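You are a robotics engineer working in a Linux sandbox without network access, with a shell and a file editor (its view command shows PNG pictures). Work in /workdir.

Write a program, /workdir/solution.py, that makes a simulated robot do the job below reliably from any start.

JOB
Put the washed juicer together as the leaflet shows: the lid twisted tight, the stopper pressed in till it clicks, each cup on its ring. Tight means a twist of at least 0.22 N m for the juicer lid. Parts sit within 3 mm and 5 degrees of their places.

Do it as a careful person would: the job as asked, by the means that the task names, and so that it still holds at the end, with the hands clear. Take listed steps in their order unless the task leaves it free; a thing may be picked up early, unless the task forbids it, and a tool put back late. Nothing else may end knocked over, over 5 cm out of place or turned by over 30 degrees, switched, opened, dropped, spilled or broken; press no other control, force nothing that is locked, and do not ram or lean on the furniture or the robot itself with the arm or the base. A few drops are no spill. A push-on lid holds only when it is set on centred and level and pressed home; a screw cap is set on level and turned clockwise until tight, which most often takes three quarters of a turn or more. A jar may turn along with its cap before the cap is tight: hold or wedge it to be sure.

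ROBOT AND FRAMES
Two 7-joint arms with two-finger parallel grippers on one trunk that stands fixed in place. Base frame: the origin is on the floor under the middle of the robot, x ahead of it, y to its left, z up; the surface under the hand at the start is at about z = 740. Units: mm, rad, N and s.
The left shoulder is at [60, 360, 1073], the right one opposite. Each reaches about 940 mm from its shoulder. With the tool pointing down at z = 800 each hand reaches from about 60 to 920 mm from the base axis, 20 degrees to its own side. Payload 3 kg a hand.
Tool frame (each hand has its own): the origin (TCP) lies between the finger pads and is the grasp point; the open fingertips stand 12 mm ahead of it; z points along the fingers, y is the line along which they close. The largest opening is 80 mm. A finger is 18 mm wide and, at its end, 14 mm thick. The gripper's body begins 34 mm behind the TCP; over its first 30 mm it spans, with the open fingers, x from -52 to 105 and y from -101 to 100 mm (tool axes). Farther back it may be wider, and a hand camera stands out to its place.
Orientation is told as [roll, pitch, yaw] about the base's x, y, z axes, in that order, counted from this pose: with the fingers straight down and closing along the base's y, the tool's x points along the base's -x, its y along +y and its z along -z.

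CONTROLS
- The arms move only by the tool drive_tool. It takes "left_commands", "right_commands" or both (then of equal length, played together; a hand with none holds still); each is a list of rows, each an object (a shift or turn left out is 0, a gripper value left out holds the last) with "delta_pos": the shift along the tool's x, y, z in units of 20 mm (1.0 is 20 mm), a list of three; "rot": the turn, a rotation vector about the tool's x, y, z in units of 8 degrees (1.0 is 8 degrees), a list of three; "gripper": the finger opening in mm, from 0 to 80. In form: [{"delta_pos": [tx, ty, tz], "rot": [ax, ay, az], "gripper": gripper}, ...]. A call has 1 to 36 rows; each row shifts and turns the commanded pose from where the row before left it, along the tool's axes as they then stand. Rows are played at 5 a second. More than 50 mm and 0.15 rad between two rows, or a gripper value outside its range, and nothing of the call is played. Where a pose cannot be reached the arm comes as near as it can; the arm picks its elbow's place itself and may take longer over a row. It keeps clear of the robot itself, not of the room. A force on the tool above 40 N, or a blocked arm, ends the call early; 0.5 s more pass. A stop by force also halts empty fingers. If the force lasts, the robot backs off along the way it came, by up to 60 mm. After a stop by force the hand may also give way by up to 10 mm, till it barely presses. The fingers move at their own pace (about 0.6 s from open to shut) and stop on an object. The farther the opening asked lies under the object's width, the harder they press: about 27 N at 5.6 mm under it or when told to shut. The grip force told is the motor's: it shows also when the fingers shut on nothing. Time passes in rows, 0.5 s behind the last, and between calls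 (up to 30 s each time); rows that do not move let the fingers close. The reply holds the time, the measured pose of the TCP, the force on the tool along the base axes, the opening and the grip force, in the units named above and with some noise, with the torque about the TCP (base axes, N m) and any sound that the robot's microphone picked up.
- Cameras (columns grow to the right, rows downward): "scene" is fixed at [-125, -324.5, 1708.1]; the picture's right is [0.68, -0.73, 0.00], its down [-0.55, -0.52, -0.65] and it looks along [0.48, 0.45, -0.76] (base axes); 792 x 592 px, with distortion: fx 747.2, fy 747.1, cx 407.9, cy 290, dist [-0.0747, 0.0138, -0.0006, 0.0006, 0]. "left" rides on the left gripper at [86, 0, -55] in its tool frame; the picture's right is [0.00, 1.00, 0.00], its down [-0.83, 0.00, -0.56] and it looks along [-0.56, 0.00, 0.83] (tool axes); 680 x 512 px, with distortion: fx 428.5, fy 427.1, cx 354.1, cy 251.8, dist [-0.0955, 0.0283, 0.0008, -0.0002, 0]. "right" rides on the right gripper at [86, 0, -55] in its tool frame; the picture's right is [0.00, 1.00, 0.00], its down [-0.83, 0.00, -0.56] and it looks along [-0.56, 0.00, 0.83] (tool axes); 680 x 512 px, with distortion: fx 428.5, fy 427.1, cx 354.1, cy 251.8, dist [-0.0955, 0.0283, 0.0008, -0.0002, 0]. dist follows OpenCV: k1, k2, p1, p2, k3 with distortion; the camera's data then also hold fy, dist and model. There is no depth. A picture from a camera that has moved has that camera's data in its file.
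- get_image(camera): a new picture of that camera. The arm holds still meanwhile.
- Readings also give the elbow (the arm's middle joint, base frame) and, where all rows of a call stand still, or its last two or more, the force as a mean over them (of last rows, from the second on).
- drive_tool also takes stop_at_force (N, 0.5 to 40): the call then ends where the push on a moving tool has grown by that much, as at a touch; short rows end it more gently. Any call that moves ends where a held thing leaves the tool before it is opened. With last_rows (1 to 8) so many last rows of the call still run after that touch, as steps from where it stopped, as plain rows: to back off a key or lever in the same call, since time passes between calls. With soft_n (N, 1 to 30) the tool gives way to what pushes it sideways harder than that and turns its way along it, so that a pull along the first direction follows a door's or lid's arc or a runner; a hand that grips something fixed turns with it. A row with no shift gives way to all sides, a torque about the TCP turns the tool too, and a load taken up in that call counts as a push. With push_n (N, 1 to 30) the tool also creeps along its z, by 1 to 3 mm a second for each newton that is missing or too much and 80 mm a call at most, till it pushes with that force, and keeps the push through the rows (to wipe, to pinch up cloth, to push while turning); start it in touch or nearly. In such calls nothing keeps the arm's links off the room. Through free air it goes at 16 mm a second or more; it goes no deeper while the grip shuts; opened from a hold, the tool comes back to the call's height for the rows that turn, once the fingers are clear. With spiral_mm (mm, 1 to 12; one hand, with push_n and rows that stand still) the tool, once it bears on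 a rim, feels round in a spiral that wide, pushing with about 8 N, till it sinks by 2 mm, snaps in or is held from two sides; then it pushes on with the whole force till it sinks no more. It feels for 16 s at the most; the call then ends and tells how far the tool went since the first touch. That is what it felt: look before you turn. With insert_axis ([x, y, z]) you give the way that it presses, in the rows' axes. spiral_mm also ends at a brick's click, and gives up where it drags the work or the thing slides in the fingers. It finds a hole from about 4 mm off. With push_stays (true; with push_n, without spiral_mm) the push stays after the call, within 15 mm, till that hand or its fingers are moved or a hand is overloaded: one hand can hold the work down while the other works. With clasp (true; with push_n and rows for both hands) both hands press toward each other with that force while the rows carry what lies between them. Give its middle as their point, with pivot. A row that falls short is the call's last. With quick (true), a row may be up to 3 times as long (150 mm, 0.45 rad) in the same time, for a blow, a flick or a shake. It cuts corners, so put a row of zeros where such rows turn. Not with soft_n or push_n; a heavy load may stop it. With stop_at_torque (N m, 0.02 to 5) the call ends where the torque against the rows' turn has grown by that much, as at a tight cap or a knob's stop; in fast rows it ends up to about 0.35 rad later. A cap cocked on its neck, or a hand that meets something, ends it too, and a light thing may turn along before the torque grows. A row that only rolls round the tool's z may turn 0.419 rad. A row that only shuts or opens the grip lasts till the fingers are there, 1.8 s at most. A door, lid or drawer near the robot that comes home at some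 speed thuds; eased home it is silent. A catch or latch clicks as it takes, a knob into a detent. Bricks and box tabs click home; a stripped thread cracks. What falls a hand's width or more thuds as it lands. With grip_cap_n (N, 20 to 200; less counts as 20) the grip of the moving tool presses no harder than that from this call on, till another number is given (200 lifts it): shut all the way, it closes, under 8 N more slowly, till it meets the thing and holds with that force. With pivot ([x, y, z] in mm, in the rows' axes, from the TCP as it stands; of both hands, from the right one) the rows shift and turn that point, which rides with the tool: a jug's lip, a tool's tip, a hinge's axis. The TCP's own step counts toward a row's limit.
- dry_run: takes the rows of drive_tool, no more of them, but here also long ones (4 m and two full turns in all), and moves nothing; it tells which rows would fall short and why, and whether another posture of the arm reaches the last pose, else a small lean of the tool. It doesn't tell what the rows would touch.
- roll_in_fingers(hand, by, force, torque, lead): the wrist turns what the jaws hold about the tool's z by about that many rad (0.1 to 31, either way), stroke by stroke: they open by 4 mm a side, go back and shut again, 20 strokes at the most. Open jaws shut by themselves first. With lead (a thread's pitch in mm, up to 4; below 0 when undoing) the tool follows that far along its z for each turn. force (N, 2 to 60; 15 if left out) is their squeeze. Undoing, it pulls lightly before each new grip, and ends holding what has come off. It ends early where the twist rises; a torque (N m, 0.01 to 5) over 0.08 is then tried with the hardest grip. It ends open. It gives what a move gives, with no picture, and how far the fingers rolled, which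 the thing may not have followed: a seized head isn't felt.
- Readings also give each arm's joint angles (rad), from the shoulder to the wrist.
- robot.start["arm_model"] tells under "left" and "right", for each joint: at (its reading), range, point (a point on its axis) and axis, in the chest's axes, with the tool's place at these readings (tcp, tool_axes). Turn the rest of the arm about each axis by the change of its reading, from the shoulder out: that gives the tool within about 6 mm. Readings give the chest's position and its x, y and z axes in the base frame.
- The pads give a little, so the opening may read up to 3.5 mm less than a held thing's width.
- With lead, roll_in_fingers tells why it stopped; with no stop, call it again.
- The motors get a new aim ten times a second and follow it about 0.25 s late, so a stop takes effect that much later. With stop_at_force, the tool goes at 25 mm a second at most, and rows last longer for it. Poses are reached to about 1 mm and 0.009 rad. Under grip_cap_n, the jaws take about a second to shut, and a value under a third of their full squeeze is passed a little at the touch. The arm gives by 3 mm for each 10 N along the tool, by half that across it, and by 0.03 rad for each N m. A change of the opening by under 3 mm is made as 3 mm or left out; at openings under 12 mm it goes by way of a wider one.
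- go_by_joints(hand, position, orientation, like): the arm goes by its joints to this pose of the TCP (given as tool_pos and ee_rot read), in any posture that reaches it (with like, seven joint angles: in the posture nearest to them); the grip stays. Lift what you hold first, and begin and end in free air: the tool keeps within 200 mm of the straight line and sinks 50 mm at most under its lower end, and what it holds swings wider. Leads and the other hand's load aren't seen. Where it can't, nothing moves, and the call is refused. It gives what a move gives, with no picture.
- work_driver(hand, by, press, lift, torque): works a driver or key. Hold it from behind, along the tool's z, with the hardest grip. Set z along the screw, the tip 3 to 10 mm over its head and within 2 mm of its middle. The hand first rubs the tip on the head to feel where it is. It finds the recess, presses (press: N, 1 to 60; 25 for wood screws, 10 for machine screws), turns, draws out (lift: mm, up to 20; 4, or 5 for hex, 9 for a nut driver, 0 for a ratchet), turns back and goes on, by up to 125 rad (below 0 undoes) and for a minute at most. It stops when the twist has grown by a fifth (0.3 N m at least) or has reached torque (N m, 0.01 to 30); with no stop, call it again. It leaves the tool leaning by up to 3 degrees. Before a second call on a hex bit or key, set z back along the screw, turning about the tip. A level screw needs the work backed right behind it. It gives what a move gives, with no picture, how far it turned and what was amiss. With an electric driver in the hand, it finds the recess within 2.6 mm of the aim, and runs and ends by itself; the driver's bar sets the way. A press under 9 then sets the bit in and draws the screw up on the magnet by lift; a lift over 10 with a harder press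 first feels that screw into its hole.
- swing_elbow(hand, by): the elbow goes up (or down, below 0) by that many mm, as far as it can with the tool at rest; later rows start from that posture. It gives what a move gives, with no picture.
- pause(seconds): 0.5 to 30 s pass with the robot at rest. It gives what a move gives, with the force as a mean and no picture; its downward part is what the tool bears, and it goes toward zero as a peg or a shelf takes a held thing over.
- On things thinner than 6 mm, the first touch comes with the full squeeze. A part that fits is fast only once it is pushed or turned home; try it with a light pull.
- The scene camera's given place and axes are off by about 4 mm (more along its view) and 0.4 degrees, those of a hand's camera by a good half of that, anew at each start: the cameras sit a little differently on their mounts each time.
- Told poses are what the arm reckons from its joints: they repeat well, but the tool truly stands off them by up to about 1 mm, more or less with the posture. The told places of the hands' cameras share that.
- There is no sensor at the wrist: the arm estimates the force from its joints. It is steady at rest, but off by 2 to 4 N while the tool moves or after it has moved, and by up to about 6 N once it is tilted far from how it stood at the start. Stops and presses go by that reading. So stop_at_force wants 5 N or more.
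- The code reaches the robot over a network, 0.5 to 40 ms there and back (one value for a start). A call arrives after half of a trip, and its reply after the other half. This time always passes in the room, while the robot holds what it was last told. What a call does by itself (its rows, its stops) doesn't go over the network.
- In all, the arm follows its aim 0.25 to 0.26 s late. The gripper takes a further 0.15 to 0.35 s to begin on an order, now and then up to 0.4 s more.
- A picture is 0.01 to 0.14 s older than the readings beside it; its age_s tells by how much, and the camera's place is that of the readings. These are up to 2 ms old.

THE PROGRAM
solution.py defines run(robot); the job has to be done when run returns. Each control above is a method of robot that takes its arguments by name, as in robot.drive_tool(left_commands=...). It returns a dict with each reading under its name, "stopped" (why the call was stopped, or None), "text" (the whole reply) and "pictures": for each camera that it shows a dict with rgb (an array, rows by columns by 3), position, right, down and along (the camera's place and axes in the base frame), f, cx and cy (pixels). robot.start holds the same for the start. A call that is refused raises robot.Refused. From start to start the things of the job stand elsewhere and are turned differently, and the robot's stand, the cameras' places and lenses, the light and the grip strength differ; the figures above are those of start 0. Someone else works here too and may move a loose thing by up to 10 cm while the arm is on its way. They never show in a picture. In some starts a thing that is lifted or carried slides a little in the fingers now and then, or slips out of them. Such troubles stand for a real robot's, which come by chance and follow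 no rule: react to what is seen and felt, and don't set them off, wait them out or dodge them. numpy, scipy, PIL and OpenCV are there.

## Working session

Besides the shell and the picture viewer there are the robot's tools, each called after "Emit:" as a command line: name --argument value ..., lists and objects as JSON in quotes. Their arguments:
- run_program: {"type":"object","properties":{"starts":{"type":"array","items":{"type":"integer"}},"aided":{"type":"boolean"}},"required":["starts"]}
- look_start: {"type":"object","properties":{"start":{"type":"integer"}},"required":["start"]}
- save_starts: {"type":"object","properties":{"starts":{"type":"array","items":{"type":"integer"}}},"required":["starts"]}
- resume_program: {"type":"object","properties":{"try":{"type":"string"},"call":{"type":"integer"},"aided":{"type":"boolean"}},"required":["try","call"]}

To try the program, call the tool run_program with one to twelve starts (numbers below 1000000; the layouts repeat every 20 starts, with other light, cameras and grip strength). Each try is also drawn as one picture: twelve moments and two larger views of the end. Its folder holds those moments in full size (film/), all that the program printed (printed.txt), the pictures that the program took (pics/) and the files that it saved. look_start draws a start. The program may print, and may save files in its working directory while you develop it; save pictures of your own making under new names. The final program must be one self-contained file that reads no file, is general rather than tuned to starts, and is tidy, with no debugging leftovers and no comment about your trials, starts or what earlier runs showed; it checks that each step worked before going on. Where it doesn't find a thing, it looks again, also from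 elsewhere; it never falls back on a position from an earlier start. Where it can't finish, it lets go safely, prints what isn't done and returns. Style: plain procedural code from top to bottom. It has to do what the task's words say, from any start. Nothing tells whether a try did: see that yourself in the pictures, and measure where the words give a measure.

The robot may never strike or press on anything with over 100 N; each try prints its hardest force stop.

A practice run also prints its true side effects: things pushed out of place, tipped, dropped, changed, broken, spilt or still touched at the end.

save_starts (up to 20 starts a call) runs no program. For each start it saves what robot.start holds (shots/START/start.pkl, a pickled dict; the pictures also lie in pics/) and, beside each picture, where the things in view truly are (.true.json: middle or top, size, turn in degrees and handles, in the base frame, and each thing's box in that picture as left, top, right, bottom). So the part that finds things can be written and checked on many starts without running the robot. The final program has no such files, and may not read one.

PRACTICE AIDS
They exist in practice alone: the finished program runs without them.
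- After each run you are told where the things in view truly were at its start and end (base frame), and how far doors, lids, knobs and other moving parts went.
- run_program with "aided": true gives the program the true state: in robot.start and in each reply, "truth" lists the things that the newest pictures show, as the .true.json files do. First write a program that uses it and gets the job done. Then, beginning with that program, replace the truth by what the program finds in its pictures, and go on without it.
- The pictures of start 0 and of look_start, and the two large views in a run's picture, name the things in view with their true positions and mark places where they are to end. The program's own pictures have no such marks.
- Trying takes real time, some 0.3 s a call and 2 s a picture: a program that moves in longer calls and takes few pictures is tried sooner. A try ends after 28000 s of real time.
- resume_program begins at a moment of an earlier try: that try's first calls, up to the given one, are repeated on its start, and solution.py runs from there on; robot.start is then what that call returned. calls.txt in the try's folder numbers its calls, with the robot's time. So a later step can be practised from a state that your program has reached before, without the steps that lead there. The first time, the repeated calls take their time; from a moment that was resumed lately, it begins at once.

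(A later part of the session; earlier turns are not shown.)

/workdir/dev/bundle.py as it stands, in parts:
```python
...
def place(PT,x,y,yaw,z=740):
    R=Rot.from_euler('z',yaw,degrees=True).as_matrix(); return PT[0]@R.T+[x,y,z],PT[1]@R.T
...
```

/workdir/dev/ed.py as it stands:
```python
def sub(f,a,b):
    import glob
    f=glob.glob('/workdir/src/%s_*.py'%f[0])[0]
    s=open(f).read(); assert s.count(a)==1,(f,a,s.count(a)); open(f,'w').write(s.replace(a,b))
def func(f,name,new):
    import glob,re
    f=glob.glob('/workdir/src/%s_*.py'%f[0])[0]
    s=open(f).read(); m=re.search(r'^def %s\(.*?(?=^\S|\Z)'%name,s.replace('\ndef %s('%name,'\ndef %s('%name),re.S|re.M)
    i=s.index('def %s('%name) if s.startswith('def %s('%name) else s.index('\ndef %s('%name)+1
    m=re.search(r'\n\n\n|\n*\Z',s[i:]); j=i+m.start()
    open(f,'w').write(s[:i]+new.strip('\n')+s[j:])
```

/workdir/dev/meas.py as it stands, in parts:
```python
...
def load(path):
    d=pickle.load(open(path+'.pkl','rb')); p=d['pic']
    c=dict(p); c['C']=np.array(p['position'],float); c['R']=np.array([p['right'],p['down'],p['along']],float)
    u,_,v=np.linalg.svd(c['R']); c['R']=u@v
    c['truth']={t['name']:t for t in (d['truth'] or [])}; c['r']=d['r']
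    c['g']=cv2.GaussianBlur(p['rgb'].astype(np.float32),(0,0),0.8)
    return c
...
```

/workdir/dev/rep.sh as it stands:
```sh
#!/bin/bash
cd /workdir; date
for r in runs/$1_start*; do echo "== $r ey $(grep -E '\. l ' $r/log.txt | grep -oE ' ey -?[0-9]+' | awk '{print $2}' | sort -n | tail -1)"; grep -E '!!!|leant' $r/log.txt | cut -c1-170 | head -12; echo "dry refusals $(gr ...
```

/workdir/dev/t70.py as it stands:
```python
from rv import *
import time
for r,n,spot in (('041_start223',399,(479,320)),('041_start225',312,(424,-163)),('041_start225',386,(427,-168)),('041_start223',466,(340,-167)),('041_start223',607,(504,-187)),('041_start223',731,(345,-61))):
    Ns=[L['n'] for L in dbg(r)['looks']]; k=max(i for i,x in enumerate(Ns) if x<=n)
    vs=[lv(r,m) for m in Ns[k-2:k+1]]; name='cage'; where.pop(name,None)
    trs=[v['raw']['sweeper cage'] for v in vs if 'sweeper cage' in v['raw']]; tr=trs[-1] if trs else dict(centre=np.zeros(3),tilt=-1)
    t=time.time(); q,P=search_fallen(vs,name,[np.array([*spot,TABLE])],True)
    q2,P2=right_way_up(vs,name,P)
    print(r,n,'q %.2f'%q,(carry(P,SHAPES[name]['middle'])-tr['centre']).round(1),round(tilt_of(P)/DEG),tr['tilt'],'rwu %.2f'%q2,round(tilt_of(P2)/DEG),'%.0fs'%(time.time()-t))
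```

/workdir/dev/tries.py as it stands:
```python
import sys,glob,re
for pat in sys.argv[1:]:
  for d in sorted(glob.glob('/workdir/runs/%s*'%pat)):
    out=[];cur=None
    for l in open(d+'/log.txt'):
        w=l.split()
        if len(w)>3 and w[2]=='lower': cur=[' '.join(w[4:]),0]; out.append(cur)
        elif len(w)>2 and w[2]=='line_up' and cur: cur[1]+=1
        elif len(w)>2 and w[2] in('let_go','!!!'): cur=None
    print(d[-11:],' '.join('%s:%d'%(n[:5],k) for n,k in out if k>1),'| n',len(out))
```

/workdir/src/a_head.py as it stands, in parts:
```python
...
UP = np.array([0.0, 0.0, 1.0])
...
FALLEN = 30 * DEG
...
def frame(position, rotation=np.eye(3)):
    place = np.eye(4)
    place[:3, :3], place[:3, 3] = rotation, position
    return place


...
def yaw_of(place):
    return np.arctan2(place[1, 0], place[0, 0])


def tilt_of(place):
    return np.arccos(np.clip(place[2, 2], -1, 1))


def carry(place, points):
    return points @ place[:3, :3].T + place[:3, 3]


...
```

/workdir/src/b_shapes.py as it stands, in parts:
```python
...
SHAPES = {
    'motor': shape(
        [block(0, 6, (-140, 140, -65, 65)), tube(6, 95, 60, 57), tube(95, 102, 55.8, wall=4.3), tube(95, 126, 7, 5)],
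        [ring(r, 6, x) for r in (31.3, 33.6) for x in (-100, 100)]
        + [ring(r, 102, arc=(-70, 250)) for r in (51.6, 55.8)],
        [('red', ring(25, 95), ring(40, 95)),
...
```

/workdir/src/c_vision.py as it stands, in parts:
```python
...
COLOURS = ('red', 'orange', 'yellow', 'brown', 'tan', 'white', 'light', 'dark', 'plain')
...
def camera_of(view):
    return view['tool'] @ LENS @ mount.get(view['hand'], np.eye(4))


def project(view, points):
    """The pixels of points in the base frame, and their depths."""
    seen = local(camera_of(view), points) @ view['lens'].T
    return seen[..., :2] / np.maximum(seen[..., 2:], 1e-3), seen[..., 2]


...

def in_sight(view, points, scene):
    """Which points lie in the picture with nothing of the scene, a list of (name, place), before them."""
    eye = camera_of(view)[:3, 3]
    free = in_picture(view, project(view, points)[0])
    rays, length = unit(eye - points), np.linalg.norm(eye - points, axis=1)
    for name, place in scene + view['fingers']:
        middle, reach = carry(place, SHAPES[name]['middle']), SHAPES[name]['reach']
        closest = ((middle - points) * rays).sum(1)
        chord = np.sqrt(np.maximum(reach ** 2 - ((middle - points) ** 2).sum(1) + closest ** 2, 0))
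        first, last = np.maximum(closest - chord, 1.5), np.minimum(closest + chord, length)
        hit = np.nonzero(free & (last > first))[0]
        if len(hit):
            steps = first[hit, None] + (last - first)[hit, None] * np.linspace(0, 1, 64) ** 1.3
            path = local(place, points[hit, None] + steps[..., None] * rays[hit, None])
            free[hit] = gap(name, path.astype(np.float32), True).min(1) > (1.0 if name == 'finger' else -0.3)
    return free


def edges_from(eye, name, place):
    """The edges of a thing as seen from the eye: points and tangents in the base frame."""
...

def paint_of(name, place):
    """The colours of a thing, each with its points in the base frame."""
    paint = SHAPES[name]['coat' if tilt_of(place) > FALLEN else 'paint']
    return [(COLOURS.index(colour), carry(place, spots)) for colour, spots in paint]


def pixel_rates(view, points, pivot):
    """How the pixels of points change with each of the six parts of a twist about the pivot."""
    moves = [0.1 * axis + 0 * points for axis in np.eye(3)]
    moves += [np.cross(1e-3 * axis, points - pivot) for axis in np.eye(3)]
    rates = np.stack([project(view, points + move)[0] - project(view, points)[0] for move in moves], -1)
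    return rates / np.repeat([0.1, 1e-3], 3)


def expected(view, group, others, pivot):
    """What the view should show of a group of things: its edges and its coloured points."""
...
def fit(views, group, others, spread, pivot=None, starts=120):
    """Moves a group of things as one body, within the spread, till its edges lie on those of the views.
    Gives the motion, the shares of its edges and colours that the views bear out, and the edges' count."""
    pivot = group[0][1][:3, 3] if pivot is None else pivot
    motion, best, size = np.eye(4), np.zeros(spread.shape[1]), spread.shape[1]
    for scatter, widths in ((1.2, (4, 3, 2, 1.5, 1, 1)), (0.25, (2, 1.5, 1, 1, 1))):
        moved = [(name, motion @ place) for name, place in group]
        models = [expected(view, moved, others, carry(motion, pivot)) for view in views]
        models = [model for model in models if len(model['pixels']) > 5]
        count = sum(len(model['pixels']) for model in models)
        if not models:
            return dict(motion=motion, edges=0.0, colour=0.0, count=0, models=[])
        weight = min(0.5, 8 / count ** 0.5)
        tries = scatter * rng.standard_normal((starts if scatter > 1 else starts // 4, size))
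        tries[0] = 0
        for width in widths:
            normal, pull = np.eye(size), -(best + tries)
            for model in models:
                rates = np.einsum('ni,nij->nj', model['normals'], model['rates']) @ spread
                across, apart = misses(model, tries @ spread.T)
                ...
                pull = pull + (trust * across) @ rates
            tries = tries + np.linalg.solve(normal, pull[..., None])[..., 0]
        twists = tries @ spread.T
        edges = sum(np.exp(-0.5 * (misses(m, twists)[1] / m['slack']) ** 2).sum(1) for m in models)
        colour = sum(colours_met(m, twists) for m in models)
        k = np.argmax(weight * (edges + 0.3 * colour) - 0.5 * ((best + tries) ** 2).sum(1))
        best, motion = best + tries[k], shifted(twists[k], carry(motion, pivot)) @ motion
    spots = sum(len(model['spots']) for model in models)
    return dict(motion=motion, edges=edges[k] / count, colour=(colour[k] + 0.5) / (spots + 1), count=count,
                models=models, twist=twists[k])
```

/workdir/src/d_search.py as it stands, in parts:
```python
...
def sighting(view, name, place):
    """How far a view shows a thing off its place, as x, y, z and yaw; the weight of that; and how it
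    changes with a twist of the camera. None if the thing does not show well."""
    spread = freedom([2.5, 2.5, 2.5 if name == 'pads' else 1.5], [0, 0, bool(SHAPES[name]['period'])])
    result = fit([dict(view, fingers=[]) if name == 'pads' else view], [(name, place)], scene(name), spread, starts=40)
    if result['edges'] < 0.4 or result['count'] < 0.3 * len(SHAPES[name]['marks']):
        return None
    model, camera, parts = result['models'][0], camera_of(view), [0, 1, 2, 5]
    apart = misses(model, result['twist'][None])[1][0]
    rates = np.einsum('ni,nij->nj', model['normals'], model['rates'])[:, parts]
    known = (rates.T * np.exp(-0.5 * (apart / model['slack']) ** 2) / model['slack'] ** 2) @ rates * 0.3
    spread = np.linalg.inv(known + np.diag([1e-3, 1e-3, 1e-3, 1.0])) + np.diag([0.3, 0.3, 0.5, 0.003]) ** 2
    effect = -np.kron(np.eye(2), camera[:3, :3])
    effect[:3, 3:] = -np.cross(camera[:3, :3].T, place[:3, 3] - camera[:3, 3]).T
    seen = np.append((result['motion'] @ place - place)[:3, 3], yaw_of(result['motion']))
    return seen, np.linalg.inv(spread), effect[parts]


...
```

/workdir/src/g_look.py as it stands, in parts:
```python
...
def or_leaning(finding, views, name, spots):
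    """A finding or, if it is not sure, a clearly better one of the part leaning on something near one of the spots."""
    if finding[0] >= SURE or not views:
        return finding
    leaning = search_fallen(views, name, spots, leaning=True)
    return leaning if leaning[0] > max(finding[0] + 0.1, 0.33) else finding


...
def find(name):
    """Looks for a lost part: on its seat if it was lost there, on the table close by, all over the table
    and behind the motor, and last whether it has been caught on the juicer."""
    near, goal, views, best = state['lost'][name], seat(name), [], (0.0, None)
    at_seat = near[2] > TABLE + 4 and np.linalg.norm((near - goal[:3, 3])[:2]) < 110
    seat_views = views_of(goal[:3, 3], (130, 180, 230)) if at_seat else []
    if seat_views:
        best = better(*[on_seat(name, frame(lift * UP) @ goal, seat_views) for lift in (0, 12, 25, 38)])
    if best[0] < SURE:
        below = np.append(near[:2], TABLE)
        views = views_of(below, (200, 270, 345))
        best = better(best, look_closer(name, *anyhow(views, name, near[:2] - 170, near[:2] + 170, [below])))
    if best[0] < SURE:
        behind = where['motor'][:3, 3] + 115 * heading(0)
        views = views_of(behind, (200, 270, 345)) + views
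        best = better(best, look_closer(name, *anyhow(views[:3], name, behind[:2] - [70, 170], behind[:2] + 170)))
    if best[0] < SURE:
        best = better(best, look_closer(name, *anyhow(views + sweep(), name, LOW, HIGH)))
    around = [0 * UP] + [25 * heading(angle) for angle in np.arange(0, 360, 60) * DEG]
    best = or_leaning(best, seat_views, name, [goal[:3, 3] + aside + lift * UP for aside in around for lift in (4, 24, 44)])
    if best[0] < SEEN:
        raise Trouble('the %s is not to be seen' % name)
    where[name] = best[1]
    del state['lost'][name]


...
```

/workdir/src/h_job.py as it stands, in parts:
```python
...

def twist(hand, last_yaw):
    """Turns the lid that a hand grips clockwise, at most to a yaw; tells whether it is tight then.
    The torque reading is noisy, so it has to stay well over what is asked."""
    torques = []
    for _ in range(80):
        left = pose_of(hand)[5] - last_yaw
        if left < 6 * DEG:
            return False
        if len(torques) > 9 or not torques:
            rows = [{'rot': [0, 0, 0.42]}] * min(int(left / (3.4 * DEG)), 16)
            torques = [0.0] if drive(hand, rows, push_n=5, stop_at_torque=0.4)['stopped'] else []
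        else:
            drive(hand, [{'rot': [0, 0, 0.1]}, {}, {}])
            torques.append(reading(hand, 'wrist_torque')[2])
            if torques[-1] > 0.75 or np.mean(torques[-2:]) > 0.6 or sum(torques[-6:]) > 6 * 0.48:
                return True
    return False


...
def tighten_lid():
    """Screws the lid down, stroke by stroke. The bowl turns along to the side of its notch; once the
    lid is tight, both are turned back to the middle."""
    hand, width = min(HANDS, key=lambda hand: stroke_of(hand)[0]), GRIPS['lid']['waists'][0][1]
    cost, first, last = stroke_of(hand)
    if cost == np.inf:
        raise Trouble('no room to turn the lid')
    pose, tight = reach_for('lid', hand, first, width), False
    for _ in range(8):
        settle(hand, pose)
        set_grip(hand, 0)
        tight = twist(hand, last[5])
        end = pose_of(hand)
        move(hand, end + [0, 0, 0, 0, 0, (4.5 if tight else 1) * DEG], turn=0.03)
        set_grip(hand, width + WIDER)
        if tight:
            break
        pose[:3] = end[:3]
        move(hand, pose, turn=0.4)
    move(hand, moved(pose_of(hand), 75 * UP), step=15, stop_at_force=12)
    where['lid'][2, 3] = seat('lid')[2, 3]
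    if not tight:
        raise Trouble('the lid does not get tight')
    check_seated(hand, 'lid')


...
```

Emit:
run_program --starts '[234,235,236,237,238,239,240,241]' --aided true

```text
start 234: the program ran to its end; ended at 773 s after 606 calls; force stops 0; side effects: none; picture: runs/046_start234/film.png
truly, at the start (base frame, mm): juicer motor middle [596.0, -10.0, 803.0], turned -92.0 degrees; juicer bowl middle [688.0, 264.0, 765.0], turned -82.0 degrees; shaft seal middle [702.0, 88.0, 746.0], turned -89.0 degrees; sweeper cage middle [444.0, 267.0, 767.0], turned 85.0 degrees; juice strainer middle [476.0, 390.0, 772.0], turned -35.0 degrees; juicer auger middle [443.0, -148.0, 777.0], turned -7.0 degrees; feed hopper middle [772.0, -332.0, 762.0], turned -25.0 degrees; food pusher middle [419.0, -298.0, 784.0], turned 115.0 degrees; pulp gate middle [526.0, 159.0, 756.0], turned -98.0 degrees; juice cup middle [842.0, 354.0, 778.0], turned 23.0 degrees; pulp cup middle [553.0, -392.0, 778.0], turned -152.0 degrees; juicer lid middle [613.0, -253.0, 787.0], turned -136.0 degrees; spout stopper middle [558.0, 199.0, 752.0], turned -15.0 degrees; stopper block middle [485.0, 0.0, 749.0], turned -90.0 degrees; juicer leaflet middle [899.0, 25.0, 873.0], turned -92.0 degrees
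truly, at the end (base frame, mm): juicer motor middle [596.0, -10.0, 803.0], turned -92.0 degrees; juicer bowl middle [592.0, -7.0, 860.0], turned -92.0 degrees; sweeper cage middle [595.0, -9.0, 866.0], turned 143.0 degrees; juice strainer middle [595.0, -9.0, 871.0], turned -82.0 degrees; juicer auger middle [596.0, -10.0, 885.0], turned -27.0 degrees; feed hopper middle [596.0, -9.0, 980.0], turned 2.0 degrees; food pusher middle [596.0, -9.0, 972.0], turned 112.0 degrees; pulp gate middle [592.0, -92.0, 864.0], turned -92.0 degrees; juice cup middle [600.0, 90.0, 785.0], turned 80.0 degrees; pulp cup middle [593.0, -110.0, 785.0], turned 101.0 degrees; juicer lid middle [596.0, -9.0, 922.0], turned 42.0 degrees; spout stopper middle [599.0, 79.0, 865.0], turned 2.0 degrees
Trouble: the juice cup is not where it was
The juicer is put together.
calls 606 looks 91 cpu 121

start 235: the program ran to its end; ended at 960 s after 742 calls; force stops 0; side effects: none; picture: runs/046_start235/film.png
truly, at the start (base frame, mm): juicer motor middle [512.0, 59.0, 803.0], turned -90.0 degrees; juicer bowl middle [568.0, 322.0, 765.0], turned -2.0 degrees; shaft seal middle [603.0, -125.0, 746.0], turned 74.0 degrees; sweeper cage middle [351.0, 298.0, 767.0], turned -47.0 degrees; juice strainer middle [446.0, 450.0, 772.0], turned 127.0 degrees; juicer auger middle [354.0, -188.0, 777.0], turned -178.0 degrees; feed hopper middle [577.0, -359.0, 762.0], turned -142.0 degrees; food pusher middle [386.0, -60.0, 784.0], turned 165.0 degrees; pulp gate middle [407.0, -154.0, 756.0], turned 0.0 degrees; juice cup middle [662.0, 505.0, 778.0], turned 25.0 degrees; pulp cup middle [424.0, -333.0, 778.0], turned 97.0 degrees; juicer lid middle [489.0, -179.0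, 787.0], turned 86.0 degrees; spout stopper middle [341.0, 132.0, 752.0], turned -141.0 degrees; juicer leaflet middle [792.0, 100.0, 873.0], turned -90.0 degrees; stopper block middle [385.0, 50.0, 749.0], turned -90.0 degrees
truly, at the end (base frame, mm): juicer motor middle [512.0, 59.0, 803.0], turned -90.0 degrees; juicer bowl middle [507.0, 62.0, 860.0], turned -89.0 degrees; sweeper cage middle [511.0, 59.0, 866.0], turned -107.0 degrees; juice strainer middle [511.0, 60.0, 871.0], turned 53.0 degrees; juicer auger middle [512.0, 59.0, 885.0], turned -157.0 degrees; feed hopper middle [511.0, 60.0, 981.0], turned 129.0 degrees; food pusher middle [511.0, 60.0, 972.0], turned 165.0 degrees; pulp gate middle [512.0, -23.0, 864.0], turned -89.0 degrees; juice cup middle [511.0, 158.0, 785.0], turned -173.0 degrees; pulp cup middle [512.0, -40.0, 785.0], turned 22.0 degrees; juicer lid middle [511.0, 59.0, 923.0], turned -83.0 degrees; spout stopper middle [510.0, 148.0, 865.0], turned -78.0 degrees
Trouble: the auger is not in the right hand
The juicer is put together.
calls 742 looks 104 cpu 171

start 236: the program ran to its end; ended at 677 s after 555 calls; force stops 0; side effects: none; picture: runs/046_start236/film.png
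truly, at the start (base frame, mm): juicer motor middle [605.0, 7.0, 803.0], turned -93.0 degrees; juicer bowl middle [638.0, 302.0, 765.0], turned -93.0 degrees; shaft seal middle [733.0, -19.0, 746.0], turned 0.0 degrees; sweeper cage middle [479.0, 252.0, 767.0], turned -151.0 degrees; juice strainer middle [777.0, 427.0, 772.0], turned 17.0 degrees; juicer auger middle [430.0, -142.0, 777.0], turned 84.0 degrees; feed hopper middle [840.0, -284.0, 762.0], turned 9.0 degrees; food pusher middle [471.0, -244.0, 784.0], turned -120.0 degrees; pulp gate middle [410.0, 35.0, 756.0], turned -29.0 degrees; juice cup middle [460.0, 366.0, 778.0], turned 104.0 degrees; pulp cup middle [433.0, -391.0, 778.0], turned -161.0 degrees; juicer lid middle [631.0, -228.0, 787.0], turned -4.0 degrees; spout stopper middle [472.0, 71.0, 752.0], turned 122.0 degrees; stopper block middle [485.0, 0.0, 749.0], turned -90.0 degrees
truly, at the end (base frame, mm): juicer motor middle [605.0, 7.0, 803.0], turned -93.0 degrees; juicer bowl middle [600.0, 10.0, 860.0], turned -94.0 degrees; sweeper cage middle [604.0, 6.0, 866.0], turned 159.0 degrees; juice strainer middle [604.0, 7.0, 871.0], turned 43.0 degrees; juicer auger middle [604.0, 6.0, 885.0], turned 82.0 degrees; feed hopper middle [604.0, 7.0, 980.0], turned 83.0 degrees; food pusher middle [604.0, 7.0, 972.0], turned -123.0 degrees; pulp gate middle [597.0, -75.0, 864.0], turned -94.0 degrees; juice cup middle [610.0, 106.0, 785.0], turned -169.0 degrees; pulp cup middle [600.0, -94.0, 785.0], turned 91.0 degrees; juicer lid middle [604.0, 7.0, 922.0], turned 173.0 degrees; spout stopper middle [610.0, 95.0, 865.0], turned 16.0 degrees
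The juicer is put together.
calls 555 looks 79 cpu 102

start 237: the program ran to its end; ended at 775 s after 638 calls; force stops 0; side effects: none; picture: runs/046_start237/film.png
truly, at the start (base frame, mm): juicer motor middle [626.0, -43.0, 803.0], turned 100.0 degrees; juicer bowl middle [691.0, 247.0, 765.0], turned -84.0 degrees; shaft seal middle [508.0, 333.0, 746.0], turned -140.0 degrees; sweeper cage middle [559.0, 217.0, 767.0], turned 86.0 degrees; juice strainer middle [450.0, 119.0, 772.0], turned -86.0 degrees; juicer auger middle [437.0, -207.0, 777.0], turned 110.0 degrees; feed hopper middle [861.0, -362.0, 762.0], turned 70.0 degrees; food pusher middle [412.0, -5.0, 784.0], turned -86.0 degrees; pulp gate middle [418.0, -103.0, 756.0], turned -102.0 degrees; juice cup middle [573.0, 447.0, 778.0], turned -120.0 degrees; pulp cup middle [454.0, -382.0, 778.0], turned 178.0 degrees; juicer lid middle [591.0, -349.0, 787.0], turned -6.0 degrees; spout stopper middle [437.0, 218.0, 752.0], turned -64.0 degrees; stopper block middle [485.0, 0.0, 749.0], turned -90.0 degrees; juicer leaflet middle [907.0, -4.0, 873.0], turned -83.0 degrees
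truly, at the end (base frame, mm): juicer motor middle [626.0, -43.0, 803.0], turned 100.0 degrees; juicer bowl middle [630.0, -45.0, 860.0], turned 102.0 degrees; sweeper cage middle [626.0, -43.0, 866.0], turned 129.0 degrees; juice strainer middle [625.0, -43.0, 871.0], turned -15.0 degrees; juicer auger middle [626.0, -43.0, 885.0], turned 104.0 degrees; feed hopper middle [625.0, -43.0, 980.0], turned 168.0 degrees; food pusher middle [625.0, -44.0, 972.0], turned -76.0 degrees; pulp gate middle [608.0, 37.0, 864.0], turned 102.0 degrees; juice cup middle [644.0, -141.0, 785.0], turned 144.0 degrees; pulp cup middle [609.0, 55.0, 785.0], turned -82.0 degrees; juicer lid middle [626.0, -43.0, 922.0], turned -174.0 degrees; spout stopper middle [644.0, -130.0, 865.0], turned 4.0 degrees
The juicer is put together.
calls 638 looks 91 cpu 109

start 238: the program ran to its end; ended at 767 s after 573 calls; force stops 0; side effects: none; picture: runs/046_start238/film.png
truly, at the start (base frame, mm): juicer motor middle [568.0, 31.0, 803.0], turned -80.0 degrees; juicer bowl middle [610.0, 300.0, 765.0], turned 180.0 degrees; shaft seal middle [440.0, -33.0, 746.0], turned -92.0 degrees; sweeper cage middle [434.0, 300.0, 767.0], turned -58.0 degrees; juice strainer middle [381.0, 147.0, 772.0], turned -89.0 degrees; juicer auger middle [546.0, -320.0, 777.0], turned -113.0 degrees; feed hopper middle [713.0, -340.0, 762.0], turned -87.0 degrees; food pusher middle [434.0, -350.0, 784.0], turned -51.0 degrees; pulp gate middle [489.0, -226.0, 756.0], turned -31.0 degrees; juice cup middle [674.0, 488.0, 778.0], turned 34.0 degrees; pulp cup middle [380.0, -198.0, 778.0], turned 164.0 degrees; juicer lid middle [607.0, -194.0, 787.0], turned 178.0 degrees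; spout stopper middle [416.0, -86.0, 752.0], turned -18.0 degrees; stopper block middle [435.0, 50.0, 749.0], turned -90.0 degrees; juicer leaflet middle [858.0, 24.0, 873.0], turned -95.0 degrees
truly, at the end (base frame, mm): juicer motor middle [568.0, 31.0, 803.0], turned -80.0 degrees; juicer bowl middle [564.0, 34.0, 860.0], turned -80.0 degrees; sweeper cage middle [569.0, 33.0, 866.0], turned -110.0 degrees; juice strainer middle [568.0, 32.0, 871.0], turned -125.0 degrees; juicer auger middle [568.0, 31.0, 885.0], turned -133.0 degrees; feed hopper middle [567.0, 32.0, 981.0], turned -122.0 degrees; food pusher middle [567.0, 32.0, 971.0], turned -40.0 degrees; pulp gate middle [582.0, -49.0, 864.0], turned -80.0 degrees; juice cup middle [550.0, 130.0, 785.0], turned -165.0 degrees; pulp cup middle [586.0, -67.0, 785.0], turned 84.0 degrees; juicer lid middle [568.0, 32.0, 923.0], turned 10.0 degrees; spout stopper middle [552.0, 119.0, 865.0], turned 24.0 degrees
Trouble: the bowl is not where it was
The juicer is put together.
calls 573 looks 89 cpu 181

start 239: the program ran to its end; ended at 706 s after 574 calls; force stops 0; side effects: none; picture: runs/046_start239/film.png
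truly, at the start (base frame, mm): juicer motor middle [560.0, 56.0, 803.0], turned -81.0 degrees; juicer bowl middle [681.0, 389.0, 765.0], turned -8.0 degrees; shaft seal middle [309.0, 1.0, 746.0], turned -100.0 degrees; sweeper cage middle [462.0, 287.0, 767.0], turned -7.0 degrees; juice strainer middle [331.0, 274.0, 772.0], turned -83.0 degrees; juicer auger middle [393.0, -256.0, 777.0], turned 169.0 degrees; feed hopper middle [657.0, -364.0, 762.0], turned 133.0 degrees; food pusher middle [397.0, -46.0, 784.0], turned -91.0 degrees; pulp gate middle [293.0, -326.0, 756.0], turned 136.0 degrees; juice cup middle [493.0, 429.0, 778.0], turned -28.0 degrees; pulp cup middle [419.0, -409.0, 778.0], turned -98.0 degrees; juicer lid middle [540.0, -192.0, 787.0], turned 23.0 degrees; spout stopper middle [662.0, 277.0, 752.0], turned 50.0 degrees; juicer leaflet middle [788.0, 12.0, 873.0], turned -95.0 degrees; stopper block middle [385.0, 50.0, 749.0], turned -90.0 degrees
truly, at the end (base frame, mm): juicer motor middle [560.0, 56.0, 803.0], turned -81.0 degrees; juicer bowl middle [556.0, 58.0, 860.0], turned -82.0 degrees; sweeper cage middle [560.0, 55.0, 866.0], turned -44.0 degrees; juice strainer middle [561.0, 56.0, 871.0], turned -121.0 degrees; juicer auger middle [560.0, 56.0, 885.0], turned 162.0 degrees; feed hopper middle [560.0, 55.0, 980.0], turned -158.0 degrees; food pusher middle [559.0, 56.0, 971.0], turned -82.0 degrees; pulp gate middle [572.0, -26.0, 864.0], turned 98.0 degrees; juice cup middle [545.0, 155.0, 785.0], turned 102.0 degrees; pulp cup middle [576.0, -43.0, 785.0], turned 136.0 degrees; juicer lid middle [560.0, 55.0, 922.0], turned -149.0 degrees; spout stopper middle [547.0, 143.0, 865.0], turned 47.0 degrees
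The juicer is put together.
calls 574 looks 85 cpu 111

start 240: the program ran to its end; ended at 749 s after 584 calls; force stops 0; side effects: none; picture: runs/046_start240/film.png
truly, at the start (base frame, mm): juicer motor middle [520.0, 150.0, 803.0], turned -90.0 degrees; juicer bowl middle [695.0, 478.0, 765.0], turned -77.0 degrees; shaft seal middle [557.0, 485.0, 746.0], turned 69.0 degrees; juice strainer middle [473.0, 375.0, 772.0], turned 1.0 degrees; juicer auger middle [301.0, 121.0, 777.0], turned 107.0 degrees; feed hopper middle [741.0, -275.0, 762.0], turned 156.0 degrees; food pusher middle [378.0, -80.0, 784.0], turned -86.0 degrees; pulp gate middle [559.0, 337.0, 756.0], turned -96.0 degrees; juice cup middle [609.0, 638.0, 778.0], turned -71.0 degrees; pulp cup middle [446.0, -225.0, 778.0], turned 95.0 degrees; juicer lid middle [516.0, -89.0, 787.0], turned 98.0 degrees; spout stopper middle [348.0, -168.0, 752.0], turned -92.0 degrees; stopper block middle [385.0, 150.0, 749.0], turned -90.0 degrees; juicer leaflet middle [787.0, 119.0, 873.0], turned -95.0 degrees
truly, at the end (base frame, mm): juicer motor middle [520.0, 150.0, 803.0], turned -90.0 degrees; juicer bowl middle [516.0, 153.0, 860.0], turned -92.0 degrees; sweeper cage middle [520.0, 150.0, 866.0], turned 180.0 degrees; juice strainer middle [520.0, 150.0, 871.0], turned 58.0 degrees; juicer auger middle [520.0, 150.0, 885.0], turned 95.0 degrees; feed hopper middle [520.0, 150.0, 980.0], turned 156.0 degrees; food pusher middle [520.0, 150.0, 971.0], turned -86.0 degrees; pulp gate middle [516.0, 69.0, 864.0], turned -92.0 degrees; juice cup middle [520.0, 250.0, 785.0], turned 94.0 degrees; pulp cup middle [519.0, 51.0, 785.0], turned 35.0 degrees;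 juicer lid middle [520.0, 150.0, 922.0], turned -84.0 degrees; spout stopper middle [522.0, 239.0, 865.0], turned 164.0 degrees
Trouble: the bowl is not where it was
The juicer is put together.
calls 584 looks 89 cpu 145

start 241: the program ran to its end; ended at 718 s after 588 calls; force stops 0; side effects: none; picture: runs/046_start241/film.png
truly, at the start (base frame, mm): juicer motor middle [536.0, 108.0, 803.0], turned -98.0 degrees; juicer bowl middle [690.0, 415.0, 765.0], turned -118.0 degrees; shaft seal middle [336.0, -111.0, 746.0], turned 107.0 degrees; sweeper cage middle [341.0, 234.0, 767.0], turned -150.0 degrees; juice strainer middle [450.0, 390.0, 772.0], turned -52.0 degrees; juicer auger middle [302.0, 119.0, 777.0], turned 89.0 degrees; feed hopper middle [498.0, -328.0, 762.0], turned -68.0 degrees; food pusher middle [308.0, 36.0, 784.0], turned 18.0 degrees; pulp gate middle [468.0, 292.0, 756.0], turned 54.0 degrees; juice cup middle [449.0, 518.0, 778.0], turned -92.0 degrees; pulp cup middle [463.0, -203.0, 778.0], turned -43.0 degrees; juicer lid middle [612.0, -135.0, 787.0], turned 104.0 degrees; spout stopper middle [374.0, -253.0, 752.0], turned 101.0 degrees; stopper block middle [385.0, 100.0, 749.0], turned -90.0 degrees; juicer leaflet middle [802.0, 22.0, 873.0], turned -90.0 degrees
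truly, at the end (base frame, mm): juicer motor middle [536.0, 108.0, 803.0], turned -98.0 degrees; juicer bowl middle [533.0, 111.0, 860.0], turned -99.0 degrees; sweeper cage middle [535.0, 108.0, 866.0], turned 156.0 degrees; juice strainer middle [535.0, 108.0, 871.0], turned -16.0 degrees; juicer auger middle [536.0, 108.0, 885.0], turned 81.0 degrees; feed hopper middle [536.0, 108.0, 980.0], turned -138.0 degrees; food pusher middle [536.0, 108.0, 971.0], turned 8.0 degrees; pulp gate middle [523.0, 27.0, 864.0], turned -98.0 degrees; juice cup middle [551.0, 206.0, 785.0], turned 36.0 degrees; pulp cup middle [521.0, 9.0, 785.0], turned -111.0 degrees; juicer lid middle [536.0, 108.0, 922.0], turned -84.0 degrees; spout stopper middle [550.0, 196.0, 865.0], turned 33.0 degrees
The juicer is put together.
calls 588 looks 86 cpu 102
```

```bash
cd /workdir; export OMP_NUM_THREADS=1; bash dev/rep.sh 046 2>&1 | cut -c1-200; python - <<'E'
import pickle,glob
for d in sorted(glob.glob('/workdir/runs/046*')):
    D=pickle.load(open(d+'/dbg.pkl','rb')); s=D['snaps']['put_on bowl']['state']; print(d[-3:],int(d[-3:])%20,round(s['wall']),[round(x) for x in s['area']])
E
python dev/build.py final; awk 'length>120{print FILENAME":"FNR": "length}' solution.py; python - <<'E'
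import ast,re,collections
s=open('/workdir/solution.py').read(); t=ast.parse(s)
names=collections.Counter(n.id for n in ast.walk(t) if isinstance(n,ast.Name) and isinstance(n.ctx,ast.Load))
for n in t.body:
    if isinstance(n,ast.FunctionDef):
        if not names[n.name]: print('unused fn',n.name)
        loads={x.id for x in ast.walk(n) if isinstance(x,ast.Name) and isinstance(x.ctx,ast.Load)}
        st={x.id for x in ast.walk(n) if isinstance(x,ast.Name) and isinstance(x.ctx,ast.Store)}|{a.arg for x in ast.walk(n) if isinstance(x,ast.arguments) for a in x.args}
        if st-loads-{'_'}: print(n.name,'unused',st-loads-{'_'})
        sh=st&{f.name for f in t.body if isinstance(f,ast.FunctionDef)}
        if sh: print(n.name,'shadows',sh)
    elif isinstance(n,ast.Assign):
        for x in ast.walk(n):
            if isinstance(x,ast.Name) and isinstance(x.ctx,ast.Store) and not names[x.id]: print('unused',x.id)
E
```

```text
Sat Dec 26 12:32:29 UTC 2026
== runs/046_start234 ey 394
 531  671.8 !!! reach_for the juice cup is not where it was
dry refusals 0
== runs/046_start235 ey 390
 228  283.0 !!! travel the auger is not in the right hand
dry refusals 2
== runs/046_start236 ey 410
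dry refusals 0
== runs/046_start237 ey 389
dry refusals 0
== runs/046_start238 ey 376
  91  152.0 !!! reach_for the bowl is not where it was
dry refusals 0
== runs/046_start239 ey 381
dry refusals 0
== runs/046_start240 ey 446
  72   98.5 !!! reach_for the bowl is not where it was
dry refusals 0
== runs/046_start241 ey 428
dry refusals 0
46_start234  | n 12
46_start235  | n 12
46_start236  | n 12
46_start237 gate:5 | n 12
46_start238  | n 12
46_start239  | n 12
46_start240 bowl:2 | n 12
46_start241 gate:3 stopp:2 | n 12
234 14 541 [470, -470, 1030]
235 15 593 [562, -470, 915]
236 16 542 [492, -470, 1040]
237 17 541 [502, -470, 1050]
238 18 592 [543, -470, 996]
239 19 591 [484, -470, 929]
240 0 685 [693, -470, 926]
241 1 641 [574, -470, 925]
1893 lines
solution.py:1383: 124
shifted shadows {'twist'}
in_sight shadows {'scene'}
pixel_rates shadows {'move'}
fit shadows {'moved'}
calibrate shadows {'twist'}
unused fn run
```

View /workdir/runs/046_start235/film.png

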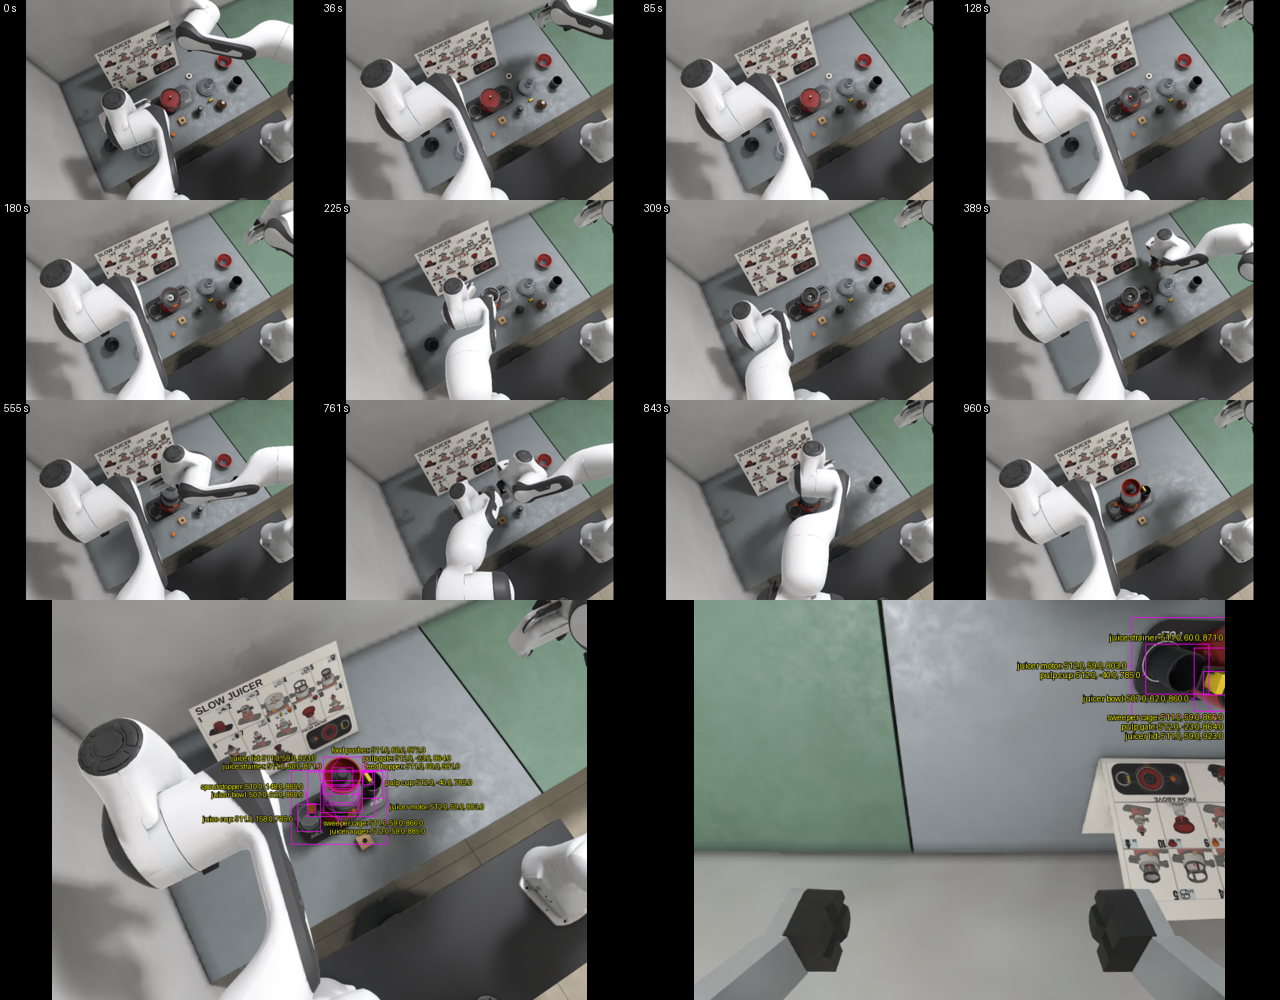

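```bash
cd /workdir/dev; export OMP_NUM_THREADS=1 OPENBLAS_NUM_THREADS=1; cat > _e.py <<'E'
from ed import *
sub('g','''    best = or_leaning(best, seat_views, name, [goal[:3, 3] + aside + lift * UP for aside in around for lift in (4, 24, 44)])
''','''    spots = [goal[:3, 3] + aside + lift * UP for aside in around for lift in (4, 24, 44)]
    best = or_leaning(best, seat_views, name, spots)
''')
sub('h','def twist(hand, last_yaw):','def turn_lid(hand, last_yaw):')
sub('h','tight = twist(hand, last[5])','tight = turn_lid(hand, last[5])')
sub('c','''def in_sight(view, points, scene):
    """Which points lie in the picture with nothing of the scene, a list of (name, place), before them."""''','''def in_sight(view, points, things):
    """Which points lie in the picture with none of the things, a list of (name, place), before them."""''')
sub('c',"for name, place in scene + view['fingers']:","for name, place in things + view['fingers']:")
sub('c','''    moves = [0.1 * axis + 0 * points for axis in np.eye(3)]
    moves += [np.cross(1e-3 * axis, points - pivot) for axis in np.eye(3)]
    rates = np.stack([project(view, points + move)[0] - project(view, points)[0] for move in moves], -1)
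''','''    steps = [0.1 * axis + 0 * points for axis in np.eye(3)]
    steps += [np.cross(1e-3 * axis, points - pivot) for axis in np.eye(3)]
    rates = np.stack([project(view, points + step)[0] - project(view, points)[0] for step in steps], -1)
''')
sub('c','''        moved = [(name, motion @ place) for name, place in group]
        models = [expected(view, moved, others, carry(motion, pivot)) for view in views]
''','''        so_far = [(name, motion @ place) for name, place in group]
        models = [expected(view, so_far, others, carry(motion, pivot)) for view in views]
''')
s=open('build.py').read().replace(' twist ',' turn_lid '); open('build.py','w').write(s)
E
python _e.py; grep -n "fit(" ../src/*.py | cut -c1-170; grep -n "group" ../src/*.py | cut -c1-150
```

```text
../src/c_vision.py:172:def fit(views, group, others, spread, pivot=None, starts=120):
../src/d_search.py:103:        result = fit(near, [(name, place)], scene(name), on_table(name, 2 * slack, 2.0), starts=40)
../src/d_search.py:152:                    result = fit(near, [(name, place)], scene(name), spread, carry(place, model['middle']), starts=48)
../src/d_search.py:156:                result = fit(near, [(name, place)], scene(name), leeway(name, place, 3, 4), middle)
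../src/d_search.py:168:    result = fit([dict(view, fingers=[]) if name == 'pads' else view], [(name, place)], scene(name), spread, starts=40)
../src/g_look.py:54:def best_fit(views, name, place, spreads, pivot=None):
../src/g_look.py:58:    results = [fit(views, [(name, place)], surroundings(name), spread, pivot) for spread in spreads]
../src/g_look.py:74:    return best_fit(views, name, ideal, spreads, carry(ideal, SHAPES[name]['middle']))
../src/g_look.py:97:    results = [fit(views, [(name, way)], scene(name), leeway(name, way, 1.5, 2), carry(way, middle)) for way in ways]
../src/g_look.py:171:            results = [fit(views, [(name, place)], [], on_table(name)) for place in ways_round]
../src/g_look.py:200:        quality, place = best_fit([view], name, old, spreads, view['tool'][:3, 3])
../src/g_look.py:212:    quality, place = best_fit([view], base, old, spreads + [on_table(base, 4, 1)] * (base == 'motor'))
../src/h_job.py:21:    quality, place = best_fit([look(hand)], name, old, spreads, carry(old, SHAPES[name]['middle']))
../src/c_vision.py:134:def expected(view, group, others, pivot):
../src/c_vision.py:135:    """What the view should show of a group of things: its edges and its coloured points."""
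../src/c_vision.py:137:    points, tangents = map(np.vstack, zip(*[edges_from(eye, *thing) for thing in group]))
../src/c_vision.py:138:    paint = [entry for thing in group for entry in paint_of(*thing)]
../src/c_vision.py:141:    free = in_sight(view, np.vstack([points, spots]), group + others)
../src/c_vision.py:172:def fit(views, group, others, spread, pivot=None, starts=120):
../src/c_vision.py:173:    """Moves a group of things as one body, within the spread, till its edges lie on those of the views.
../src/c_vision.py:175:    pivot = group[0][1][:3, 3] if pivot is None else pivot
../src/c_vision.py:178:        so_far = [(name, motion @ place) for name, place in group]
```

```bash
cd /workdir/dev; export OMP_NUM_THREADS=1 OPENBLAS_NUM_THREADS=1; cp -r ../src ../src_046; cat > _e.py <<'E'
from ed import *
import glob,re
sub('c','''def expected(view, group, others, pivot):
    """What the view should show of a group of things: its edges and its coloured points."""
    eye = camera_of(view)[:3, 3]
    points, tangents = map(np.vstack, zip(*[edges_from(eye, *thing) for thing in group]))
    paint = [entry for thing in group for entry in paint_of(*thing)]
    colours = np.concatenate([np.full(len(spots), colour) for colour, spots in paint])
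    spots = np.vstack([spots for _, spots in paint])
    free = in_sight(view, np.vstack([points, spots]), group + others)
''','''def expected(view, name, place, others, pivot):
    """What the view should show of a thing: its edges and its coloured points."""
    points, tangents = edges_from(camera_of(view)[:3, 3], name, place)
    paint = SHAPES[name]['coat' if tilt_of(place) > FALLEN else 'paint']
    colours = np.concatenate([np.full(len(spots), COLOURS.index(colour)) for colour, spots in paint])
    spots = carry(place, np.vstack([spots for _, spots in paint]))
    free = in_sight(view, np.vstack([points, spots]), [(name, place)] + others)
''')
sub('c','''def paint_of(name, place):
    """The colours of a thing, each with its points in the base frame."""
    paint = SHAPES[name]['coat' if tilt_of(place) > FALLEN else 'paint']
    return [(COLOURS.index(colour), carry(place, spots)) for colour, spots in paint]


''','')
sub('c','''def fit(views, group, others, spread, pivot=None, starts=120):
    """Moves a group of things as one body, within the spread, till its edges lie on those of the views.
    Gives the motion, the shares of its edges and colours that the views bear out, and the edges' count."""
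    pivot = group[0][1][:3, 3] if pivot is None else pivot
''','''def fit(views, name, place, others, spread, pivot=None, starts=120):
    """Moves a thing, within the spread, till its edges lie on those of the views. Gives its new place,
    the shares of its edges and colours that the views bear out, and the count of the edges' points."""
    pivot = place[:3, 3] if pivot is None else pivot
''')
sub('c','''        so_far = [(name, motion @ place) for name, place in group]
        models = [expected(view, so_far, others, carry(motion, pivot)) for view in views]
''','''        models = [expected(view, name, motion @ place, others, carry(motion, pivot)) for view in views]
''')
sub('c',"return dict(motion=motion, edges=0.0,","return dict(place=motion @ place, edges=0.0,")
sub('c','''    return dict(motion=motion, edges=edges[k] / count, colour=(colour[k] + 0.5) / (spots + 1), count=count,
''','''    return dict(place=motion @ place, edges=edges[k] / count, colour=(colour[k] + 0.5) / (spots + 1), count=count,
''')
sub('d',"seen = np.append((result['motion'] @ place - place)[:3, 3], yaw_of(result['motion']))","seen = np.append((result['place'] - place)[:3, 3], yaw_of(result['place'] @ np.linalg.inv(place)))")
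for f in glob.glob('/workdir/src/*.py'):
    s=open(f).read()
    s=re.sub(r"(fit\(.*?), \[\(name, (place|way)\)\], ",r"\1, name, \2, ",s)
    s=re.sub(r"\['motion'\] @ (place|ways\[k\]|ways_round\[k\])","['place']",s)
    open(f,'w').write(s)
E
python _e.py; diff -r ../src_046 ../src | grep '^>' | cut -c1-150; grep -n "motion" ../src/[d-h]*.py; grep -n "expected\|fit(" vt.py fake.py | cut -c1-200
```

```text
> def expected(view, name, place, others, pivot):
>     """What the view should show of a thing: its edges and its coloured points."""
>     points, tangents = edges_from(camera_of(view)[:3, 3], name, place)
>     paint = SHAPES[name]['coat' if tilt_of(place) > FALLEN else 'paint']
>     colours = np.concatenate([np.full(len(spots), COLOURS.index(colour)) for colour, spots in paint])
>     spots = carry(place, np.vstack([spots for _, spots in paint]))
>     free = in_sight(view, np.vstack([points, spots]), [(name, place)] + others)
> def fit(views, name, place, others, spread, pivot=None, starts=120):
>     """Moves a thing, within the spread, till its edges lie on those of the views. Gives its new place,
>     the shares of its edges and colours that the views bear out, and the count of the edges' points."""
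>     pivot = place[:3, 3] if pivot is None else pivot
>         models = [expected(view, name, motion @ place, others, carry(motion, pivot)) for view in views]
>             return dict(place=motion @ place, edges=0.0, colour=0.0, count=0, models=[])
>     return dict(place=motion @ place, edges=edges[k] / count, colour=(colour[k] + 0.5) / (spots + 1), count=count,
>         result = fit(near, name, place, scene(name), on_table(name, 2 * slack, 2.0), starts=40)
>         best = better(best, (merit(result), result['place']))
>                     result = fit(near, name, place, scene(name), spread, carry(place, model['middle']), starts=48)
>                     trials.append((merit(result), result['place']))
>                 result = fit(near, name, place, scene(name), leeway(name, place, 3, 4), middle)
>                 if -8 < room_round(name, result['place']) < (10 if leaning else np.inf):
>                     best = better(best, (merit(result), result['place']))
>     result = fit([dict(view, fingers=[]) if name == 'pads' else view], name, place, scene(name), spread, starts=40)
>     seen = np.append((result['place'] - place)[:3, 3], yaw_of(result['place'] @ np.linalg.inv(place)))
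>     results = [fit(views, name, place, surroundings(name), spread, pivot) for spread in spreads]
>     return qualities[k], results[k]['place']
>     results = [fit(views, name, way, scene(name), leeway(name, way, 1.5, 2), carry(way, middle)) for way in ways]
>     return max(merit(result, 0.45) for result in results), results[k]['place']
>             results = [fit(views, name, place, [], on_table(name)) for place in ways_round]
>             where[name] = results[k]['place']
vt.py:24:    m=expected(v,group,others,np.zeros(3)); im=(255*(undist(v)/255.)**gain).astype(np.uint8)[:,:,::-1]
```

```bash
cd /workdir/dev; export OMP_NUM_THREADS=1 OPENBLAS_NUM_THREADS=1; sed -i 's/m=expected(v,group,others/m=expected(v,*group[0],others/' vt.py; head -12 vt.py | cut -c1-200; timeout 200 python t70.py; timeout 300 python fake.py 24 25 26 27 | cut -c1-200; cd ..; python dev/build.py final; awk 'length>120{print FILENAME":"FNR": "length}' solution.py
```

```text
import sys, glob, pickle, time, os
import numpy as np, cv2
exec(''.join(open(f).read() for f in sorted(glob.glob('/workdir/src/[a-d]_*.py'))), globals())
FULL={'motor':'juicer motor','leaflet':'juicer leaflet','block':'stopper block','hopper':'feed hopper','bowl':'juicer bowl','seal':'shaft seal','gate':'pulp gate','stopper':'spout stopper','auger':'ju
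def true_place(n,t):
    T=upright([t['centre'][0],t['centre'][1],t['foot_top_z'][0]],t['yaw']*DEG)
    if n=='bowl': T[:3,3]=carry(T,np.array([2.7,3.3,0]))
    return T
def truths(T):
    if isinstance(T,list): T={t['name']:t for t in T}
    return {n:true_place(n,T[f]) for n,f in FULL.items() if f in T}
def loadview(path,hand=None,told=False):
041_start223 399 q 0.43 [ 0.5 -0.4 -0.4] 128 128 rwu 0.49 128 20s
041_start225 312 q 0.54 [ 0.6 -0.2  0.9] 40 40 rwu 0.55 40 21s
041_start225 386 q 0.56 [ 0.5 -0.1  0.6] 40 40 rwu 0.57 40 19s
041_start223 466 q 0.36 [-145.7 -472.5  -19.5] 177 128 rwu 0.36 176 16s
041_start223 607 q 0.26 [  11.8 -490.9  -19.3] 155 128 rwu 0.26 155 15s
041_start223 731 q 0.35 [-145.1 -365.9  -25.5] 178 128 rwu 0.36 179 15s
24 bow:l6 sea:l73 cag:l17 str:l24 aug:r44 lid:r6 RELAY( gat:l16 ->[383, -100]) gat:r30 sto:r23 hop:r7 pus:r32 pul:r35 jui:l48 [The juicer is put together.] l0/280 r0/270 rows 1460 9s
25 RELAY( gat:r374 ->[492, -202]) bow:l5 sea:r86 cag:l9 str:l18 aug:l24 lid:r6 gat:r33 sto:l32 hop:r7 pus:r38 pul:r36 jui:l35 [The juicer is put together.] l0/270 r0/270 rows 1486 8s
26 RELAY( gat:r10 ->[470, 218]) bow:l9 sea:r210 cag:r32 str:l52 aug:r50 lid:r6 gat:r116 sto:l44 hop:r39 pus:r45 pul:r35 jui:l41 [The juicer is put together.] l0/270 r0/270 rows 1512 9s
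27 bow:l9 sea:l65 cag:l60 str:l34 RELAY( aug:r94 ->[401, -136]) aug:r47 lid:r6 RELAY( gat:r39 ->[341, -56]) gat:r38 RELAY( sto:l297 ->[581, 264]) sto:l23 hop:r19 pus:r25 pul:r35 jui:l38 [The juicer is
1886 lines
```

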